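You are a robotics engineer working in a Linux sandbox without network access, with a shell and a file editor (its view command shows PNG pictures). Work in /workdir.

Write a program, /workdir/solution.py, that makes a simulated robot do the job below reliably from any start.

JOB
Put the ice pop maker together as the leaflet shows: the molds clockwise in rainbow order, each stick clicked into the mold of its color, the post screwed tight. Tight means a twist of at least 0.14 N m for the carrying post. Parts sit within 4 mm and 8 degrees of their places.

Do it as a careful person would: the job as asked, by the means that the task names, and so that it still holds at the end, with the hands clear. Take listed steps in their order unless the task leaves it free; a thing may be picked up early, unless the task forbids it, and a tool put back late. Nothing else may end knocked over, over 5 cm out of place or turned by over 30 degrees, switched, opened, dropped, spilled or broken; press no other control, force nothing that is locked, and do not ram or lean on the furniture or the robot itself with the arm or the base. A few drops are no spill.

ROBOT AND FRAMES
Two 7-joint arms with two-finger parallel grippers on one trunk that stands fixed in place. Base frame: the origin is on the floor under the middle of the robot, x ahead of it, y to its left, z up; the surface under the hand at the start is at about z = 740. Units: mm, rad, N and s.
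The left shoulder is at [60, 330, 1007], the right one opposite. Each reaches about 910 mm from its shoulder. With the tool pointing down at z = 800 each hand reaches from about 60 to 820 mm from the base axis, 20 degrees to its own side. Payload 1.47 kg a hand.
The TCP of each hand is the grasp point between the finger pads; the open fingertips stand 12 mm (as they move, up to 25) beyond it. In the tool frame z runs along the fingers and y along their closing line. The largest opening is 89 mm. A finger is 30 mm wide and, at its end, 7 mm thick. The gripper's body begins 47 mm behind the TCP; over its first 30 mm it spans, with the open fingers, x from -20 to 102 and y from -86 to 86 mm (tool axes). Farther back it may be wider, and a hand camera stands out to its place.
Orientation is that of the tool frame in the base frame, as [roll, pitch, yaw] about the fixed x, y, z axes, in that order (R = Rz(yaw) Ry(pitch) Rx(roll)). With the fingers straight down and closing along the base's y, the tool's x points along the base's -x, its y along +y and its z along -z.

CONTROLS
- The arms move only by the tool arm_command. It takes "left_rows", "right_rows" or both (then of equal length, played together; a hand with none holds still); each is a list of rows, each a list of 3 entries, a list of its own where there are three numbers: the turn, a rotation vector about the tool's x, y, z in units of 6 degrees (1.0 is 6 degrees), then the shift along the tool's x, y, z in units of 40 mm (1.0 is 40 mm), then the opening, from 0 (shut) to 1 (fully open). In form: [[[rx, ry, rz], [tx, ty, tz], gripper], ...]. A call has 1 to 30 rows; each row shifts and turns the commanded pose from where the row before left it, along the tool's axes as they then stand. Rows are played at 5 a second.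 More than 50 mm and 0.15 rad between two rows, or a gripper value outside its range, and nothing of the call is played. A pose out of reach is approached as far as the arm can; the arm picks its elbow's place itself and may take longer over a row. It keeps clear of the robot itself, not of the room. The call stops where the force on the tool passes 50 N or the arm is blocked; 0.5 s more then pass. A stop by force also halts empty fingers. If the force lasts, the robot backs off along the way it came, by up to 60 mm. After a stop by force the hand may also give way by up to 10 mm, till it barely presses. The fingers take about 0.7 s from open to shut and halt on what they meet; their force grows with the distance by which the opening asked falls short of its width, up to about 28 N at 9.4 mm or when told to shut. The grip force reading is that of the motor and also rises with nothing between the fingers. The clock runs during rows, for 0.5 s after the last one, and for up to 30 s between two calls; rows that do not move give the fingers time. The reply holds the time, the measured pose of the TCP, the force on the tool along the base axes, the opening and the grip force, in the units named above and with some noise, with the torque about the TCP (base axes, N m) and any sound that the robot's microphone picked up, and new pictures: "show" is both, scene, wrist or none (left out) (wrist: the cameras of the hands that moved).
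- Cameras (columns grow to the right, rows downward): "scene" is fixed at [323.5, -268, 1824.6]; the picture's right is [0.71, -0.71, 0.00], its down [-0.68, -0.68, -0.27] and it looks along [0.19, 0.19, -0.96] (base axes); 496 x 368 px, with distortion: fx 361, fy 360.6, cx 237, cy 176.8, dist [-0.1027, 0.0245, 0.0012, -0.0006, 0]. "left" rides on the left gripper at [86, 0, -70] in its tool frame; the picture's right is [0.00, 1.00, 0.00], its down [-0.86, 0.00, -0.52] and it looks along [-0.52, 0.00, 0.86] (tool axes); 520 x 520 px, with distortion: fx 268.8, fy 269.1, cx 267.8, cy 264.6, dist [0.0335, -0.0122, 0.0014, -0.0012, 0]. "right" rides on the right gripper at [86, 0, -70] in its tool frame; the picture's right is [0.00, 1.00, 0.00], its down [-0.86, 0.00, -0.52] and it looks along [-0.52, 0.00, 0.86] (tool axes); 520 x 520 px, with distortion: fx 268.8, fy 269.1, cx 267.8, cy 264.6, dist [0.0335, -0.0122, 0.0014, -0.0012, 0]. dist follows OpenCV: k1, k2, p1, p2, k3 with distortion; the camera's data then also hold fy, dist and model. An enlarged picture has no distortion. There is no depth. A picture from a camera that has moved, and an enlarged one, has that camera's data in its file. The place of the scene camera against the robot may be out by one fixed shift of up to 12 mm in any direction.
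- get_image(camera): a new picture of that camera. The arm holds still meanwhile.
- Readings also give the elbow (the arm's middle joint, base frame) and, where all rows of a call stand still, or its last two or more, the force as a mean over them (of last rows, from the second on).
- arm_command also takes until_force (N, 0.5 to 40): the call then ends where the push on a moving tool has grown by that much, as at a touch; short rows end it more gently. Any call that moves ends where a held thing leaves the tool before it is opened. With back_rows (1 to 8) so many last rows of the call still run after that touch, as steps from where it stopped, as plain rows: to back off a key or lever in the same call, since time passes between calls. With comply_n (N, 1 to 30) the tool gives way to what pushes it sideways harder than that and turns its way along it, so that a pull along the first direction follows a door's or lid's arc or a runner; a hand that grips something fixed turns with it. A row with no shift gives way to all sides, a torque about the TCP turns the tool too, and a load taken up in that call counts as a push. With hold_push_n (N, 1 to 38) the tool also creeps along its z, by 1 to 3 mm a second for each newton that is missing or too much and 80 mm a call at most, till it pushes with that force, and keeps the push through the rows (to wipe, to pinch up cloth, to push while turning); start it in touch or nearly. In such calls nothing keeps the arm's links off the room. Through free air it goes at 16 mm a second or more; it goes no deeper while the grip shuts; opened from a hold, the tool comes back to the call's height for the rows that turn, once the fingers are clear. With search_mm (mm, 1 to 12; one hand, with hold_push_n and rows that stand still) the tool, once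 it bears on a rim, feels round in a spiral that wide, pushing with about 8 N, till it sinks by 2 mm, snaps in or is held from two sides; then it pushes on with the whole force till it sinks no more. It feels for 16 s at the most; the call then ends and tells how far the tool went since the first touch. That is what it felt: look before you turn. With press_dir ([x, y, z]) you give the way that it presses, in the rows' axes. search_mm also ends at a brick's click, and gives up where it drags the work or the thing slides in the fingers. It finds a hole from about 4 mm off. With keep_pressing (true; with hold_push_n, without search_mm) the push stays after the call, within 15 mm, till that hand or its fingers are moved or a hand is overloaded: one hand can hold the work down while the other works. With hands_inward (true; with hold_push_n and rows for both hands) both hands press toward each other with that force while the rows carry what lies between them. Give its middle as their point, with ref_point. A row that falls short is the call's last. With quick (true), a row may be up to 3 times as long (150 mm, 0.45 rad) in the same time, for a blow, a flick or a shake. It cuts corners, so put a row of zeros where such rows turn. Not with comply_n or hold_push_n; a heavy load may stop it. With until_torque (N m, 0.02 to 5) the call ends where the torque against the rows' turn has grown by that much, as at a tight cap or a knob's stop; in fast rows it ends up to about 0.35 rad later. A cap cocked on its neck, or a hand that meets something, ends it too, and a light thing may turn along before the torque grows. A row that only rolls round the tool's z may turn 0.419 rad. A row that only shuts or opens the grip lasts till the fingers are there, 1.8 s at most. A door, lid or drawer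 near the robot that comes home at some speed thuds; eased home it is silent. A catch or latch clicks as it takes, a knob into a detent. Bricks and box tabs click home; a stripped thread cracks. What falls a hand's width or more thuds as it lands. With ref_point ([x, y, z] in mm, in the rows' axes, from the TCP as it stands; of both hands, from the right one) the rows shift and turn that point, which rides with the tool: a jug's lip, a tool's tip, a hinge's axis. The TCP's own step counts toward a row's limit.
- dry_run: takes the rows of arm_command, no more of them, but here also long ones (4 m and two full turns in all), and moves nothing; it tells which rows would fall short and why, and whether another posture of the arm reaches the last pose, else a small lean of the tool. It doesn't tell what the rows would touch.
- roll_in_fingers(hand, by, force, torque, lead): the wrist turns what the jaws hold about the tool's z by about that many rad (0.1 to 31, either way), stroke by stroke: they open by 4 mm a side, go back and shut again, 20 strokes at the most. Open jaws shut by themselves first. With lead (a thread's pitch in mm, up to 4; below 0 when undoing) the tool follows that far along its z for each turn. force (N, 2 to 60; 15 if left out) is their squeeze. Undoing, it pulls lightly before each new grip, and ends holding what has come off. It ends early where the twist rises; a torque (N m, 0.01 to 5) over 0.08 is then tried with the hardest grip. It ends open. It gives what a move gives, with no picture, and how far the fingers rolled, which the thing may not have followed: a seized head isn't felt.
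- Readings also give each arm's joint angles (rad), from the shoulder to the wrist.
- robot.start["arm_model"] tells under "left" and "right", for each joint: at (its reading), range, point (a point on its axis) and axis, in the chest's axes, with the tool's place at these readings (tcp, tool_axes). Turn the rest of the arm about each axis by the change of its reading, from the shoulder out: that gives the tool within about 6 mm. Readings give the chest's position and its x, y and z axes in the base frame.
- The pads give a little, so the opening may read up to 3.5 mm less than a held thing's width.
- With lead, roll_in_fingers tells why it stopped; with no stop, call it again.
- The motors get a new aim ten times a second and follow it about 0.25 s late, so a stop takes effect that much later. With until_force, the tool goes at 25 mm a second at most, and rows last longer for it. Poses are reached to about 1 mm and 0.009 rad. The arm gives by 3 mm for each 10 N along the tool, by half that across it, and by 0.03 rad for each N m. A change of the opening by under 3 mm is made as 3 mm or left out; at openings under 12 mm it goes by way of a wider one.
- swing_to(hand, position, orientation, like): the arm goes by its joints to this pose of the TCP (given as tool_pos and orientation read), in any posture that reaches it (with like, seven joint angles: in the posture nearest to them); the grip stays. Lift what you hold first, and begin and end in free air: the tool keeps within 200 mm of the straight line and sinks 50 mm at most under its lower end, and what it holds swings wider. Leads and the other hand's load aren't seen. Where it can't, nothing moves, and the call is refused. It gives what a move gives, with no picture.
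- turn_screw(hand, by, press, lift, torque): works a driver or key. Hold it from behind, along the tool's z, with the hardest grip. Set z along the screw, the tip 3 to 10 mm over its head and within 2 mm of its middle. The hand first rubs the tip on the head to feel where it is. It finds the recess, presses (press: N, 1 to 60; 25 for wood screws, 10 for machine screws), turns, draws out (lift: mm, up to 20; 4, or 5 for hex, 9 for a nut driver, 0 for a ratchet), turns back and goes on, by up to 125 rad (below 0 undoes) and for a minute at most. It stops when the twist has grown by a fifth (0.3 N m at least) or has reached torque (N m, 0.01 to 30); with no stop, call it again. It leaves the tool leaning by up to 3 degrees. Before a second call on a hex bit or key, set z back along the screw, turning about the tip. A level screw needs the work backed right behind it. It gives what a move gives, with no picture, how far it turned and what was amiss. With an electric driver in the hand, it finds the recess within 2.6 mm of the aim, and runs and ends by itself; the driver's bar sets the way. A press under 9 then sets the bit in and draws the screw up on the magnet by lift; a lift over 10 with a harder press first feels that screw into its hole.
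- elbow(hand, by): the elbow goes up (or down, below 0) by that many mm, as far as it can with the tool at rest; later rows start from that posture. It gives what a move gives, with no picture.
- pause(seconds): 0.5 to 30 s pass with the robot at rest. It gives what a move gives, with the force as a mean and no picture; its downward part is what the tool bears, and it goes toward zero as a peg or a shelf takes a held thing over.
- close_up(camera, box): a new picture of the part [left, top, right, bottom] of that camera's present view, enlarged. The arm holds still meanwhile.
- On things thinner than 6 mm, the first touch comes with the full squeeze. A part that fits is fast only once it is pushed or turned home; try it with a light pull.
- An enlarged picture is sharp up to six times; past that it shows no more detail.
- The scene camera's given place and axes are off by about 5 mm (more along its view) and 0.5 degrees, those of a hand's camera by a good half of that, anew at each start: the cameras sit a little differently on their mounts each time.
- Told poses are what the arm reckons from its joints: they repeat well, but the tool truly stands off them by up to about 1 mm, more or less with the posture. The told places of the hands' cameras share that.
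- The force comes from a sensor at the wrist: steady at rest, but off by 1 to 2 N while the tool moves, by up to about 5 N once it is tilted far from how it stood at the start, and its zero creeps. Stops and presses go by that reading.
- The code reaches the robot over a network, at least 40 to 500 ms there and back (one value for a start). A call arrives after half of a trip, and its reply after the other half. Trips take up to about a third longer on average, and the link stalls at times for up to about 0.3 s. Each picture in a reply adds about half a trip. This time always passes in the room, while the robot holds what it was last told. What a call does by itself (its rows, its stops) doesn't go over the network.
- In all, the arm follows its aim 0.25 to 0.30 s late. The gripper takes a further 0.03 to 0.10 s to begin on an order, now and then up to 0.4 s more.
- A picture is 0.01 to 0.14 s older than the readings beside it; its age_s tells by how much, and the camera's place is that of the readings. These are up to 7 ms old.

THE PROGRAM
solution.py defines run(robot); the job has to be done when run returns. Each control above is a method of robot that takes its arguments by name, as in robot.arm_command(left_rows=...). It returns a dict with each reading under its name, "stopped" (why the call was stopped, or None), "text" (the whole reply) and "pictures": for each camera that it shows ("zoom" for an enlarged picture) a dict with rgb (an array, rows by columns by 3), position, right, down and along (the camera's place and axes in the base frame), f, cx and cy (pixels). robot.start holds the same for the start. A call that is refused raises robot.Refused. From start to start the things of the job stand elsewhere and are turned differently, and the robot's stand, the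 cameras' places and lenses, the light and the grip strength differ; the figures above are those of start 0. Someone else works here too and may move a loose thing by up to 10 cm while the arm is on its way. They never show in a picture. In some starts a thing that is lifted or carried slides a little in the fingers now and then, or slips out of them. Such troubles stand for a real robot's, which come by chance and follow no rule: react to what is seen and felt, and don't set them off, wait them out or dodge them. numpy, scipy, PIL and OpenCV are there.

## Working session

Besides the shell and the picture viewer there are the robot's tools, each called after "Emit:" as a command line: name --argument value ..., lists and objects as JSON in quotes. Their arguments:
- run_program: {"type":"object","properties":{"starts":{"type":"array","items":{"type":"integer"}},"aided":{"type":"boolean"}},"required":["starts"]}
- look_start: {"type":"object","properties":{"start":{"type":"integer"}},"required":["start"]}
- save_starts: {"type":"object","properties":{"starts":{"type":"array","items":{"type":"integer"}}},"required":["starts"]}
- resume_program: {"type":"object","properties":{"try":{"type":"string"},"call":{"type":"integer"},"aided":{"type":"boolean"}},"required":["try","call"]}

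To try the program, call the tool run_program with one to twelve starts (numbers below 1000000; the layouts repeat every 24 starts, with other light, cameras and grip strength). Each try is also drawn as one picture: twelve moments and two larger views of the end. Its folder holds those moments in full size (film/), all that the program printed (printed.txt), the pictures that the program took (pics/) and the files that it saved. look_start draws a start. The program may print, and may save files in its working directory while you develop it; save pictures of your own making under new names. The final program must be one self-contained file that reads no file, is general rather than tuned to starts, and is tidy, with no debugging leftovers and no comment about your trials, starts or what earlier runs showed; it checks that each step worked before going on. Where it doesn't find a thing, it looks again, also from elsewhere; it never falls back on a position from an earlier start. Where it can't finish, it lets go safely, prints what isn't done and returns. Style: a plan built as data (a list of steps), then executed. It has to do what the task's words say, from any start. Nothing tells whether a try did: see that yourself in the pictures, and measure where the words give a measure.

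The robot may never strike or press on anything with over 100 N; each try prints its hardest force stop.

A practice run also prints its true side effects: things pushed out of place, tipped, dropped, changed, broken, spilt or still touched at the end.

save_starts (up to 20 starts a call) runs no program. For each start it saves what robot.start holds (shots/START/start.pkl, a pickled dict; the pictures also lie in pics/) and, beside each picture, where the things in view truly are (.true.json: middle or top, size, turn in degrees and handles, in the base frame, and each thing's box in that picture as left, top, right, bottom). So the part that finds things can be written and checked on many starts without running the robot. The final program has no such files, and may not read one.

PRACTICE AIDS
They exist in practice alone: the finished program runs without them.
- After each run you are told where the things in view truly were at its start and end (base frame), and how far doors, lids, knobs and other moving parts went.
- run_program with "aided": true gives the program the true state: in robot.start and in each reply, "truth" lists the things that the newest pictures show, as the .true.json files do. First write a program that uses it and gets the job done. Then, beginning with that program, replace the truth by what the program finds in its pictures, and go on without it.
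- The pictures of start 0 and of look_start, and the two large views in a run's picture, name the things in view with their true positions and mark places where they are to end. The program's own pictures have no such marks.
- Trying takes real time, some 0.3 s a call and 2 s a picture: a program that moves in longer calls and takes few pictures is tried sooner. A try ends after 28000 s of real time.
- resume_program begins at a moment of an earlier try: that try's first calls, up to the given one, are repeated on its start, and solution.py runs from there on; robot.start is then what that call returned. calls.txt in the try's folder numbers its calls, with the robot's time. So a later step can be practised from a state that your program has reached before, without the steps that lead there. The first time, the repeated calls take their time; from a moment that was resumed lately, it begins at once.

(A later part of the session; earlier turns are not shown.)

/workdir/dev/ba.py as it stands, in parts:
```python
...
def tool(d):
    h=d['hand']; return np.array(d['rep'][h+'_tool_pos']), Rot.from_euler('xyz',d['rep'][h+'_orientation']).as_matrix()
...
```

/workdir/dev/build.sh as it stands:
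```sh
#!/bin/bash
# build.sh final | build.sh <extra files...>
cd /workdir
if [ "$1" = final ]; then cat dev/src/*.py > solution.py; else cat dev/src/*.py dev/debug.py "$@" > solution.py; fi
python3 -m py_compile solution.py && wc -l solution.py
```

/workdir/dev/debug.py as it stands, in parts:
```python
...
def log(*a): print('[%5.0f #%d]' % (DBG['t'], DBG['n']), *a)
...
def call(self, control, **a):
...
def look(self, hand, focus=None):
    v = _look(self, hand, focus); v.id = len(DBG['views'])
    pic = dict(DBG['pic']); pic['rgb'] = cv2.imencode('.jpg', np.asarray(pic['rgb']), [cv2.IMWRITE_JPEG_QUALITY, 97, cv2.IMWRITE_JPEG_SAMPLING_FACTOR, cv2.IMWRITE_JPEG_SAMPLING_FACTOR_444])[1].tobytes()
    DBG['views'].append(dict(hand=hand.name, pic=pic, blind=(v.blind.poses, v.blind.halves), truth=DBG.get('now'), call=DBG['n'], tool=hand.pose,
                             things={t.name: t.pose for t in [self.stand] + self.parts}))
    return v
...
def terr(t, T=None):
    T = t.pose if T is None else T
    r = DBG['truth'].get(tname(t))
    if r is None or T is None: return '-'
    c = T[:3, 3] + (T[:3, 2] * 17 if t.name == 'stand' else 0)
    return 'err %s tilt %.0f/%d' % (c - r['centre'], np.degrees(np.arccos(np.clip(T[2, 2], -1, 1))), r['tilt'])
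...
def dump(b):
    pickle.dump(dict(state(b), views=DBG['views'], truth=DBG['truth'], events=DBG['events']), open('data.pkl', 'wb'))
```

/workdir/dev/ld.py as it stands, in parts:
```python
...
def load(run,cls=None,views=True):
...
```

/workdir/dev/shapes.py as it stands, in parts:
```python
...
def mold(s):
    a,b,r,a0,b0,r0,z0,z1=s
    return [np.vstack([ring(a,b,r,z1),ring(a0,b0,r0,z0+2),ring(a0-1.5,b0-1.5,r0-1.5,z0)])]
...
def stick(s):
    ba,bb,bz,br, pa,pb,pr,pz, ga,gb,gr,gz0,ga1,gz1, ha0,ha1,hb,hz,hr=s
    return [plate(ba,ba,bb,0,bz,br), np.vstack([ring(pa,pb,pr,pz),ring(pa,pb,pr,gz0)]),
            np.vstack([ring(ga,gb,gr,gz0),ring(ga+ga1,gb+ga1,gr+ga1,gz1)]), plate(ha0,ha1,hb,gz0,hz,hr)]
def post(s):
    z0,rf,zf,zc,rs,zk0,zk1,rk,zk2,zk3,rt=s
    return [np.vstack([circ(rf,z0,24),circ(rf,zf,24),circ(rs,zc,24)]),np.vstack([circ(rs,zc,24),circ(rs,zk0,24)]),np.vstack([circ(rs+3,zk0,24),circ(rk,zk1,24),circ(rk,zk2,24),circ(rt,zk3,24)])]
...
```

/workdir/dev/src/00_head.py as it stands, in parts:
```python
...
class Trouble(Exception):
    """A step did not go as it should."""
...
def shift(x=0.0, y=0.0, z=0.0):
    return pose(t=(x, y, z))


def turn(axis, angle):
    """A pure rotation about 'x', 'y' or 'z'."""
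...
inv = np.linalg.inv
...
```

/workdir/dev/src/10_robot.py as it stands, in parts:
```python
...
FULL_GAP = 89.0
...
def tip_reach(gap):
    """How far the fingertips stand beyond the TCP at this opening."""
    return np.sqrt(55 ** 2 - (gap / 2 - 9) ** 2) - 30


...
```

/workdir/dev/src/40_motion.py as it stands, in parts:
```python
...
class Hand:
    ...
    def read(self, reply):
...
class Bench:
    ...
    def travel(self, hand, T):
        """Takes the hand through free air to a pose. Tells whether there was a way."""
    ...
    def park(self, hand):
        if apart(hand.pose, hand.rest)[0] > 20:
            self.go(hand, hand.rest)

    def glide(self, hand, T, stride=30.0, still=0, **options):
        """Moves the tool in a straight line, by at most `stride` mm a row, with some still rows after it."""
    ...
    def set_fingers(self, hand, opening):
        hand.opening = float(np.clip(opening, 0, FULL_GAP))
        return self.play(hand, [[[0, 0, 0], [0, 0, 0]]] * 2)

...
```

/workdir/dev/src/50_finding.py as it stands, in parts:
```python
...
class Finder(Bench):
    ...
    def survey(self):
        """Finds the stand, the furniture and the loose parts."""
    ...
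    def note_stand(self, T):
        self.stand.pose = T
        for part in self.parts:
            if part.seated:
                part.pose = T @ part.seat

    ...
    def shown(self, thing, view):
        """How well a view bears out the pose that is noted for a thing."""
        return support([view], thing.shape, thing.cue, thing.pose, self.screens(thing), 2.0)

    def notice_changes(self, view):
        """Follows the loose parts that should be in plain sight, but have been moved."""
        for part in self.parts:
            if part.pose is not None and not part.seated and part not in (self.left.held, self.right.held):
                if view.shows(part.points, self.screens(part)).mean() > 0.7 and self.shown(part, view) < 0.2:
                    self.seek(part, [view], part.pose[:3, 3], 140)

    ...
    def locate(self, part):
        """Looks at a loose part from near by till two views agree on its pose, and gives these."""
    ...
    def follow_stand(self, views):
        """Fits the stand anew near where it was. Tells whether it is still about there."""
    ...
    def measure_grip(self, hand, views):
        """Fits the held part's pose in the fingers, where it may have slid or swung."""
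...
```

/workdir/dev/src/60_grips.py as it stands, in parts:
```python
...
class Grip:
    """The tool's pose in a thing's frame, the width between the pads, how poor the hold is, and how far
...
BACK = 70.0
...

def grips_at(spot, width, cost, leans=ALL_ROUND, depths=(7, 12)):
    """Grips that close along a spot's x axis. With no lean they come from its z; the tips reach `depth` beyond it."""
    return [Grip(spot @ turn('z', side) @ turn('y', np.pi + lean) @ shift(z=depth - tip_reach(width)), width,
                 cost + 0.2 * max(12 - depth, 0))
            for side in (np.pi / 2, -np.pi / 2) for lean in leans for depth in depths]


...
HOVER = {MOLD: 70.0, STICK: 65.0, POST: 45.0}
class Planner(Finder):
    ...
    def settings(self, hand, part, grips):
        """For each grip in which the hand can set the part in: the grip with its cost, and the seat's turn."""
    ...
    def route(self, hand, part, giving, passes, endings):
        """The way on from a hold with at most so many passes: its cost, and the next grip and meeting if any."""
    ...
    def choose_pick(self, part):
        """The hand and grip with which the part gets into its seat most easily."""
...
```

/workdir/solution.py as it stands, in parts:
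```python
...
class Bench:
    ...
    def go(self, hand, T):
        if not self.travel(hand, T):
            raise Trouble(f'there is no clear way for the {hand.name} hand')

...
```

```bash
cd /workdir && python3 - <<'EOF'
p='dev/src/60_grips.py'; s=open(p).read()
s=s.replace("depths=(7, 12)):","depths=(4, 7, 12)):").replace("cost + 0.2 * max(12 - depth, 0))","cost + 0.04 * max(12 - depth, 0) ** 2)")
open(p,'w').write(s)
EOF
cat > dev/src/70_job.py <<'EOF'


# ---------------------------------------------------------------- handling the things

THREAD_PITCH, TIGHT = 1.5, 0.2


class Job(Planner):
    """The skills of which the job is made."""

    def approach(self, hand, T, stride=12.0, force=8.0):
        """Goes on to a pose, feeling for anything in the way."""
        if self.glide(hand, T, stride, until_force=force)['stopped']:
            self.glide(hand, hand.pose @ shift(z=-40))
            raise Trouble(f'the {hand.name} hand touched something on its way')

    def close_on(self, hand, thing, grip):
        self.set_fingers(hand, 0)
        if not max(grip.width - 6, 0.3) < hand.gap < grip.width + 5:
            self.let_go(hand, grip.opening)
            raise Trouble(f'the {hand.name} hand missed the {thing.name}')
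        hand.width = grip.width

    def let_go(self, hand, opening=None):
        """Opens a little and draws the hand back along its fingers."""
        hand.held = None
        self.set_fingers(hand, opening or max(hand.width + 10, 13))
        self.glide(hand, hand.pose @ shift(z=-BACK), 20)

    def check_hold(self, hand):
        if hand.gap < max(hand.width - 6, 0.3):
            part, hand.held = hand.held, None
            part.pose = None
            self.set_fingers(hand, 40)
            raise Trouble(f'the {part.name} slipped out of the {hand.name} hand')

    def pick(self, part):
        views = self.locate(part)
        hand, grip = self.choose_pick(part)
        planned = part.pose
        self.park(hand.other)
        self.go(hand, planned @ grip.tool @ shift(z=-BACK))
        self.set_fingers(hand, grip.opening)
        view = self.look(hand)
        self.notice_changes(view)
        self.approach(hand, planned @ grip.tool)
        self.close_on(hand, part, grip)
        hand.held, hand.grip = part, grip.tool
        self.glide(hand, shift(z=75) @ hand.pose, 15)
        self.check_hold(hand)
        self.measure_grip(hand, [self.look(hand, part.points)])
        return hand

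    def pass_on(self, giver, grip, meeting):
        part, taker = giver.held, giver.other
        self.go(giver, meeting @ giver.grip)
        self.check_hold(giver)
        if not self.travel(taker, part.pose @ grip.tool @ shift(z=-BACK - 30)):
            self.go(taker, part.pose @ grip.tool @ shift(z=-BACK))
        self.set_fingers(taker, FULL_GAP)
        self.measure_grip(giver, [self.look(hand, part.points) for hand in self.hands])
        taker.opening = grip.opening
        self.glide(taker, part.pose @ grip.tool @ shift(z=-BACK + 20))
        self.set_fingers(taker, grip.opening)
        self.approach(taker, part.pose @ grip.tool)
        self.close_on(taker, part, grip)
        taker.held, taker.grip = part, inv(part.pose) @ taker.pose
        self.let_go(giver)
        self.check_hold(taker)
        self.set_fingers(giver, FULL_GAP)
        self.measure_grip(taker, [self.look(hand, part.points) for hand in self.hands])
        self.park(giver)
        return taker

    def fetch(self, part):
        """Gets the part into a hand that can set it in, and gives that hand."""
        hand = next((hand for hand in self.hands if hand.held is part), None) or self.pick(part)
        for _ in range(4):
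            cost, step = self.route(hand, part, Grip(hand.grip, hand.width), 2, {})
            if step is None:
                break
            hand = self.pass_on(hand, *step)
        if step is not None or cost == np.inf:
            raise Trouble(f'the {part.name} cannot be set in from this hold')
        return hand

    def line_up(self, hand, lift):
        """Brings the held part over its seat, `lift` above it, and gives the tool's pose for the seat."""
        part = hand.held
        _, spin = self.settings(hand, part, [Grip(hand.grip, hand.width)])[0]

        def seat():
            return self.stand.pose @ part.seat @ turn('z', spin) @ hand.grip
        self.go(hand, shift(z=HOVER[part.shape]) @ seat())
        for _ in range(2):
            self.check_hold(hand)
            view = self.look(hand, np.vstack([part.points, self.stand.points]))
            self.measure_grip(hand, [view])
            if not self.follow_stand([view]):
                raise Trouble('the stand is not where it was')
            self.glide(hand, shift(z=lift) @ seat(), 12)
        return seat()

    def place_mold(self, mold):
        hand = self.fetch(mold)
        seat = self.line_up(hand, 36)
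        self.glide(hand, shift(z=6) @ seat, 5, until_force=6)
        self.glide(hand, shift(z=-4) @ seat, 1.5, until_force=4)
        left = (hand.pose - seat)[2, 3]
        log('mold left', left, hand.force)
        mold.seated = True
        self.let_go(hand)
        self.note_stand(self.stand.pose)

    def place_stick(self, stick):
        hand = self.fetch(stick)
        seat = self.line_up(hand, 30)
        self.glide(hand, shift(z=10) @ seat, 5, until_force=6)
        for k in range(16):
            r = self.glide(hand, shift(z=9 - 1.5 * k) @ seat, 1.5, still=2)
            log('stick', (hand.pose - seat)[:3, 3], hand.force, hand.gap, [l for l in r['text'].split('\n') if 'sound' in l or 'heard' in l])
            if hand.force[2] > 38 or r['stopped']: break
        stick.seated = True
        self.let_go(hand)
        self.note_stand(self.stand.pose)

    def screw_post(self, post):
        hand = self.fetch(post)
        seat = self.line_up(hand, 22)
        r = self.glide(hand, shift(z=-2) @ seat, 1.5, until_force=4)
        log('post', (hand.pose - seat)[:3, 3], r['text'])
        r = self.call('roll_in_fingers', hand=hand.name, by=31, lead=THREAD_PITCH, torque=TIGHT)
        log('post', (hand.pose - seat)[:3, 3], r['text'])
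        post.seated = True
        self.let_go(hand)
        self.note_stand(self.stand.pose)
EOF
cat >> dev/debug.py <<'EOF'
def desc(g): return 'w%.0f play%.0f cost%.1f z%.0f lean%.0f' % (g.width, g.play, g.cost, (g.tool @ shift(z=tip_reach(g.width) - 10))[2, 3], np.degrees(np.arccos(np.clip(-g.tool[2, 2], -1, 1))))
def delta(A, B):
    D = inv(A) @ B
    return '%s %s' % (D[:3, 3], np.degrees(Rot.from_matrix(D[:3, :3]).as_rotvec()))
def wrap(cls, name, after, before=None):
    f = getattr(cls, name)
    def g(self, *a, **k):
        pre = before(self, *a, **k) if before else None
        r = f(self, *a, **k)
        after(self, r, pre, *a, **k)
        return r
    setattr(cls, name, g)
wrap(Finder, 'locate', lambda s, r, pre, p: log('located', p.name, terr(p), ['%d:%.2f' % (v.id, s.shown(p, v)) for v in r]))
wrap(Planner, 'choose_pick', lambda s, r, pre, p: log('pick', p.name, r[0].name, desc(r[1]), 'tilt %.0f' % np.degrees(np.arccos(-(p.pose @ r[1].tool)[2, 2]))))
wrap(Finder, 'measure_grip', lambda s, r, pre, h, V: log('grip', h.name, [v.id for v in V], 'gap', h.gap, 'score %.2f' % r, 'moved', delta(inv(pre) @ shift(z=0), inv(h.grip)), terr(h.held)), lambda s, h, V: h.grip)
wrap(Finder, 'follow_stand', lambda s, r, pre, V: log('stand', r, [v.id for v in V], delta(pre, s.stand.pose), terr(s.stand)), lambda s, V: s.stand.pose)
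wrap(Job, 'pass_on', lambda *a: None, lambda s, h, g, H: log('pass', h.name, desc(g), H[:3, 3]))
EOF
cat > dev/main_test.py <<'EOF'
def run(robot):
    b = Job(robot)
    try:
        b.survey()
        for f, p in [(b.screw_post, b.post), (b.place_mold, b.molds[0]), (b.place_mold, b.molds[2]), (b.place_stick, b.sticks[0])]:
            try: f(p)
            except Trouble as e:
                log('TROUBLE', e)
                if b.left.held or b.right.held: break
    except Exception: print(traceback.format_exc()[-900:])
    dump(b)
EOF
dev/build.sh dev/main_test.py
```

```text
1487 solution.py
```

Emit:
run_program --starts '[3]' --aided true

```text
start 3: the program ran to its end; ended at 442 s after 206 calls; force stops 0; side effects: none; picture: runs/009_start3/film.png
truly, at the start (base frame, mm): ice pop stand middle [506.0, 5.0, 757.0], turned 87.0 degrees; red mold middle [442.0, 187.0, 752.0], turned -81.0 degrees; orange mold middle [676.0, 141.0, 789.0], turned 114.0 degrees; yellow mold middle [503.0, 333.0, 789.0], turned 168.0 degrees; green mold middle [622.0, 192.0, 789.0], turned -77.0 degrees; blue mold middle [674.0, 316.0, 789.0], turned 25.0 degrees; red stick middle [483.0, -332.0, 766.0], turned -152.0 degrees; orange stick middle [572.0, -343.0, 765.0], turned 174.0 degrees; yellow stick middle [479.0, -211.0, 757.0], turned -57.0 degrees; green stick middle [620.0, -204.0, 801.0], turned -99.0 degrees; blue stick middle [691.0, -313.0, 763.0], turned 159.0 degrees; carrying post middle [549.0, 175.0, 760.0], turned 178.0 degrees; stick board middle [587.0, -260.0, 774.0], turned -99.0 degrees; mold board middle [588.0, 257.0, 750.0], turned -90.0 degrees
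truly, at the end (base frame, mm): ice pop stand middle [503.0, 5.0, 757.0], turned -62.0 degrees; red mold middle [555.0, 33.0, 788.0], turned 118.0 degrees; orange mold middle [676.0, 141.0, 789.0], turned 114.0 degrees; yellow mold middle [478.0, -48.0, 788.0], turned 154.0 degrees; green mold middle [622.0, 192.0, 789.0], turned -77.0 degrees; blue mold middle [674.0, 316.0, 789.0], turned 25.0 degrees; red stick middle [555.0, 33.0, 823.0], turned -63.0 degrees; yellow stick middle [479.0, -211.0, 757.0], turned -57.0 degrees; green stick middle [620.0, -204.0, 801.0], turned -99.0 degrees; blue stick middle [691.0, -313.0, 763.0], turned 159.0 degrees; carrying post middle [503.0, 5.0, 834.0], turned 71.0 degrees; mold board middle [588.0, 257.0, 750.0], turned -90.0 degrees; ice pop leaflet middle [847.0, 0.0, 873.0], turned -94.0 degrees; stick board middle [587.0, -260.0, 774.0], turned -99.0 degrees
 far along as the tool got
[  326 #133] mold left -0.023104437705683267 [-0.1  0.1  0.7]
[  338 #142] located red stick err [-0.   0.5 -1.8] tilt 90/90 ['42:0.86', '43:0.83']
[  338 #142] pick red stick right w20 play7 cost1.1 z35 lean70 tilt 20
[  351 #149] grip right [45] gap 19.2 score 0.60 moved [ 0.5 -0.7  0.2] [-0.1 -0.8 -0.5] err [ 0.6  0.3 -1.8] tilt 90/90
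[  351 #149] pass right w14 play7 cost0.0 z-21 lean180 [430.    5.4 936. ]
[  359 #154] grip right [46, 47] gap 19.2 score 0.79 moved [-0.3 -0.   1.2] [-0.8  0.6  0.2] err [ 0.8 -1.3 -2.5] tilt 124/125
[  371 #163] grip left [48, 49] gap 14.0 score 0.78 moved [ 0.4  0.1 -1.1] [ 0.4 -0.2 -0.5] err [ 1.1 -0.5 -1.7] tilt 125/125
[  376 #164] pass left w20 play6 cost0.0 z26 lean0 [430.    3.2 940. ]
[  382 #169] grip left [50, 51] gap 14.0 score 0.78 moved [ 0.1 -0.4 -0.3] [-0.2 -0.   0.5] err [ 1.1 -0.5 -1.4] tilt 90/90
[  394 #178] grip right [52, 53] gap 18.9 score 0.70 moved [-0.3  0.1  0.5] [ 0.1 -0.2 -0.3] err [ 0.8 -1.2 -1.4] tilt 90/90
[  397 #180] REFUSED swing_to it found no way there; nothing moved
[  397 #181] REFUSED swing_to it found no way there; nothing moved
[  406 #185] grip right [54] gap 18.9 score 0.67 moved [ 0.2  1.1 -6.1] [-9.1 -0.1 -0. ] err [ 1.5  1.5 -6.4] tilt 9/0
[  406 #185] stand True [54] [-0.6 -0.  -0. ] [ 0.  -0.  -0.4] err [-0.   0.7  0. ] tilt 0/0
[  408 #187] grip right [55] gap 19.9 score 0.47 moved [ 0.3 -2.   4.9] [ 9.5 -0.   0.7] err [ 0.1  0.4 -2. ] tilt 10/10
[  408 #187] stand True [55] [ 0.2 -0.1 -0. ] [-0. -0.  0.] err [ 0.   0.5 -0. ] tilt 0/0
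[  414 #190] stick [ 0.3 -0.3  8.8] [ 0.4 -0.5 -0.5] 19.9 []
[  415 #191] stick [ 0.3 -0.3  8. ] [ 0.8 -0.3 -0.7] 19.9 []
[  417 #192] stick [-0.2  0.8  5.7] [ 0.6 -0.3 -0.2] 19.9 []
[  418 #193] stick [-0.4 -0.5  4.8] [ 0.3 -0.4 -0.6] 19.9 []
[  419 #194] stick [ 0.6 -0.   2.9] [ 0.7 -0.2 -0.6] 19.9 []
[  421 #195] stick [-0.  -0.3  0.6] [ 0.7 -0.2 -0.2] 19.9 []
[  422 #196] stick [-0.6  0.8  0.3] [ 0.5 -0.3 -0.4] 19.9 []
[  424 #197] stick [ 0.2 -0.  -0.4] [ 0.4 -0.4  2. ] 19.9 []
[  425 #198] stick [ 0.4  0.3 -0.5] [-0.1 -0.8  4.8] 19.9 []
[  427 #199] stick [ 1.2  0.9 -0.8] [-0.3 -1.2 10. ] 19.9 []
[  429 #200] stick [ 1.   0.9 -1. ] [-0.1 -0.6 15.5] 19.9 []
[  431 #201] stick [ 1.2  1.2 -2.1] [ 0.3 -0.5 21.3] 19.9 ['heard: snap']
[  433 #202] stick [ 1.2  1.2 -3.9] [ 0.1 -0.6 27.3] 19.9 []
[  435 #203] stick [ 2.   1.5 -3.7] [-0.8 -1.  36.7] 19.9 []
[  438 #204] stick [ 1.8  1.3 -4. ] [-1.8 -1.7 45.9] 19.9 []
```

```bash
cd /workdir && grep -n "" runs/009_start3/printed.txt | head -90 | cut -c1-260
```

```text
1:[  102 #40] located post err [ 0.7  0.7 -0.7] tilt 85/85 ['16:0.75', '17:0.52']
2:[  102 #40] pick post left w14 play7 cost3.1 z0 lean90 tilt 9
3:[  114 #47] grip left [19] gap 14.0 score 0.64 moved [-0.5  1.5 -0.1] [ 0.  -0.2 -0.2] err [0.9 0.5 0.3] tilt 85/85
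4:[  114 #47] pass left w32 play6 cost0.0 z60 lean0 [429.8  19.4 846.6]
5:[  124 #53] grip left [20, 21] gap 13.6 score 0.60 moved [ 0.3 -0.4 -0.7] [0.2 0.2 0.1] err [ 1.   0.7 -1.3] tilt 45/45
6:[  135 #62] grip right [22, 23] gap 31.5 score 0.70 moved [ 0.4 -1.8 -0.9] [ 0.3 -0.1 -1.4] err [ 0.3  0.2 -3.2] tilt 45/45
7:[  142 #66] grip right [24] gap 31.5 score 0.59 moved [-0.3 -0.   0.3] [-0.1 -0.  -0.5] err [ 1.2  1.2 -1.5] tilt 0/1
8:[  142 #66] stand True [24] [-0.4 -0.3 -0. ] [-0.   0.  -0.5] err [0.1 1.1 0.1] tilt 0/0
9:[  144 #68] grip right [25] gap 31.5 score 0.68 moved [ 0.2 -0.1  0.7] [ 0.1 -0.2 -0.4] err [ 1.2  1.  -1.9] tilt 0/0
10:[  144 #68] stand True [25] [-0.2 -0.  -0. ] [-0.  0.  0.] err [-0.1  1.2  0.1] tilt 0/0
11:[  149 #70] stopped arm_command stopped in row 17 (right hand): the force on the tool changed by as much as was asked; the commanded pose now lies on the row's line, as far along as the tool got
12:[  149 #70] post [ 1.3 -0.2  4.2] time: 148.8
13:left_tool_pos: [380.0, 299.8, 1060.1]
14:left_orientation: [-3.14, 0.0, -1.841]
15:left_force: [-0.1, 0.0, 0.0]
16:left_wrist_torque: [-0.01, -0.01, 0.0]
17:left_finger_gap: 88.9
18:left_finger_force: 0.2
19:left_joint angles: [0.099, -0.539, -0.005, 2.272, -0.002, 1.407, -1.745]
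20:left_elbow: [-45.0, 341.0, 1285.1]
21:right_tool_pos: [505.2, 5.2, 912.7]
22:right_orientation: [-3.136, 0.014, -2.524]
23:right_force: [1.0, 0.0, 0.1]
24:right_wrist_torque: [0.05, 0.03, -0.01]
25:right_finger_gap: 31.5
26:right_finger_force: 28.5
27:right_joint angles: [-0.003, 0.429, 0.757, 1.77, -0.34, 1.063, -2.887]
28:right_elbow: [217.0, -295.0, 1257.2]
29:right joints allow a turn about the tool's z of: [6.283, -0.524]
30:chest position: [0.0, 0.1, 1007.0]
31:chest axes: [[1.0, 0.0, 0.0], [0.0, 1.0, 0.0], [0.0, 0.0, 1.0]]
32:stopped in row 17 (right hand): the force on the tool changed by as much as was asked; the commanded pose now lies on the row's line, as far along as the tool got
33:[  225 #71] post [-1.4  0.1  3.7] time: 225.4
34:left_tool_pos: [380.0, 299.8, 1060.1]
35:left_orientation: [-3.14, 0.0, -1.841]
36:left_force: [0.0, 0.0, 0.1]
37:left_mean force: [-0.07, -0.05, 0.08]
38:left_wrist_torque: [0.0, -0.01, -0.01]
39:left_finger_gap: 88.9
40:left_finger_force: 0.1
41:left_joint angles: [0.099, -0.539, -0.005, 2.272, -0.002, 1.407, -1.745]
42:left_elbow: [-45.0, 341.0, 1285.1]
43:right_tool_pos: [502.5, 5.5, 912.2]
44:right_orientation: [-3.128, -0.002, -1.337]
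45:right_force: [0.0, -0.1, -0.2]
46:right_mean force: [0.02, -0.06, -0.37]
47:right_wrist_torque: [0.03, 0.01, 0.01]
48:right_finger_gap: 46.5
49:right_finger_force: 0.2
50:right_joint angles: [0.621, 0.325, 0.035, 1.787, -0.021, 1.019, 2.0]
51:right_elbow: [174.8, -245.0, 1267.9]
52:chest position: [0.0, 0.1, 1007.0]
53:chest axes: [[1.0, 0.0, 0.0], [0.0, 1.0, 0.0], [0.0, 0.0, 1.0]]
54:fingers rolled: 20.787
55:strokes: 8
56:[  238 #78] located red mold err [0.5 0.7 0.5] tilt 90/88 ['26:0.83', '27:0.88']
57:[  238 #78] pick red mold left w43 play7 cost1.0 z-8 lean90 tilt 1
58:[  250 #85] grip left [29] gap 43.8 score 0.72 moved [-0.3 -0.4 -1.5] [-2.2  0.4  0.6] err [ 0.3  0.9 -0.3] tilt 88/88
59:[  250 #85] pass left w46 play6 cost0.8 z34 lean6 [ 429.9 -115.6  863.2]
60:[  260 #91] grip left [30, 31] gap 43.8 score 0.64 moved [ 0.3 -0.6 -0.3] [0.6 0.4 0.2] err [ 0.4  1.2 -1.5] tilt 62/62
61:[  272 #100] grip right [32, 33] gap 45.5 score 0.77 moved [-0.2 -0.2  0.3] [-0.3 -0.2  0.1] err [ 0.2  0.8 -1.6] tilt 62/62
62:[  284 #105] grip right [34] gap 45.5 score 0.76 moved [ 0.5 -0.6  0. ] [-0.  -1.  -0.9] err [ 0.1  0.7 -2. ] tilt 1/0
63:[  284 #105] stand True [34] [-1.4 -2.3 -0. ] [-0.   0.  -4.9] err [1.3 1.2 0.1] tilt 0/0
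64:[  285 #107] grip right [35] gap 45.5 score 0.71 moved [0.7 0.2 0.2] [-0.  -0.7 -1.2] err [-0.1  0.5 -2. ] tilt 1/1
65:[  285 #107] stand True [35] [-0.1 -0.4 -0. ] [-0.  -0.  -0.1] err [0.9 1.1 0. ] tilt 0/0
66:[  291 #110] stopped arm_command stopped in row 7 (right hand): the force on the tool changed by as much as was asked; the commanded pose now lies on the row's line, as far along as the tool got
67:[  291 #110] mold left -1.6342836251059225 [-1.2 -0.1  0.6]
68:[  302 #118] located yellow mold err [ 0.1  1.  -0.6] tilt 0/0 ['36:0.80', '37:0.93']
69:[  302 #118] pick yellow mold left w46 play7 cost0.1 z30 lean10 tilt 10
70:[  314 #125] grip left [39] gap 45.5 score 0.80 moved [0.2 0.  0. ] [ 0.1 -0.2  0.6] err [ 0.1  1.4 -0.2] tilt 0/0
71:[  318 #128] grip left [40] gap 45.5 score 0.83 moved [0.3 0.4 0. ] [-0.2 -0.2  0.2] err [ 0.6  0.4 -0.2] tilt 0/0
72:[  318 #128] stand True [40] [ 0.8 -0.1  0. ] [-0.  -0.   0.4] err [0.2 0.4 0. ] tilt 0/0
73:[  320 #130] grip left [41] gap 45.5 score 0.81 moved [-0.3  0.4  0.3] [ 0.2  0.3 -0.1] err [-0.   0.1 -0.4] tilt 0/0
74:[  320 #130] stand True [41] [0.2 0.  0. ] [ 0. -0. -0.] err [0.3 0.2 0. ] tilt 0/0
75:[  326 #133] stopped arm_command stopped in row 7 (left hand): the force on the tool changed by as much as was asked; the commanded pose now lies on the row's line, as far along as the tool got
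76:[  326 #133] mold left -0.023104437705683267 [-0.1  0.1  0.7]
77:[  338 #142] located red stick err [-0.   0.5 -1.8] tilt 90/90 ['42:0.86', '43:0.83']
78:[  338 #142] pick red stick right w20 play7 cost1.1 z35 lean70 tilt 20
79:[  351 #149] grip right [45] gap 19.2 score 0.60 moved [ 0.5 -0.7  0.2] [-0.1 -0.8 -0.5] err [ 0.6  0.3 -1.8] tilt 90/90
80:[  351 #149] pass right w14 play7 cost0.0 z-21 lean180 [430.    5.4 936. ]
81:[  359 #154] grip right [46, 47] gap 19.2 score 0.79 moved [-0.3 -0.   1.2] [-0.8  0.6  0.2] err [ 0.8 -1.3 -2.5] tilt 124/125
82:[  371 #163] grip left [48, 49] gap 14.0 score 0.78 moved [ 0.4  0.1 -1.1] [ 0.4 -0.2 -0.5] err [ 1.1 -0.5 -1.7] tilt 125/125
83:[  376 #164] pass left w20 play6 cost0.0 z26 lean0 [430.    3.2 940. ]
84:[  382 #169] grip left [50, 51] gap 14.0 score 0.78 moved [ 0.1 -0.4 -0.3] [-0.2 -0.   0.5] err [ 1.1 -0.5 -1.4] tilt 90/90
85:[  394 #178] grip right [52, 53] gap 18.9 score 0.70 moved [-0.3  0.1  0.5] [ 0.1 -0.2 -0.3] err [ 0.8 -1.2 -1.4] tilt 90/90
86:[  397 #180] REFUSED swing_to it found no way there; nothing moved
87:[  397 #181] REFUSED swing_to it found no way there; nothing moved
88:[  406 #185] grip right [54] gap 18.9 score 0.67 moved [ 0.2  1.1 -6.1] [-9.1 -0.1 -0. ] err [ 1.5  1.5 -6.4] tilt 9/0
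89:[  406 #185] stand True [54] [-0.6 -0.  -0. ] [ 0.  -0.  -0.4] err [-0.   0.7  0. ] tilt 0/0
90:[  408 #187] grip right [55] gap 19.9 score 0.47 moved [ 0.3 -2.   4.9] [ 9.5 -0.   0.7] err [ 0.1  0.4 -2. ] tilt 10/10
```

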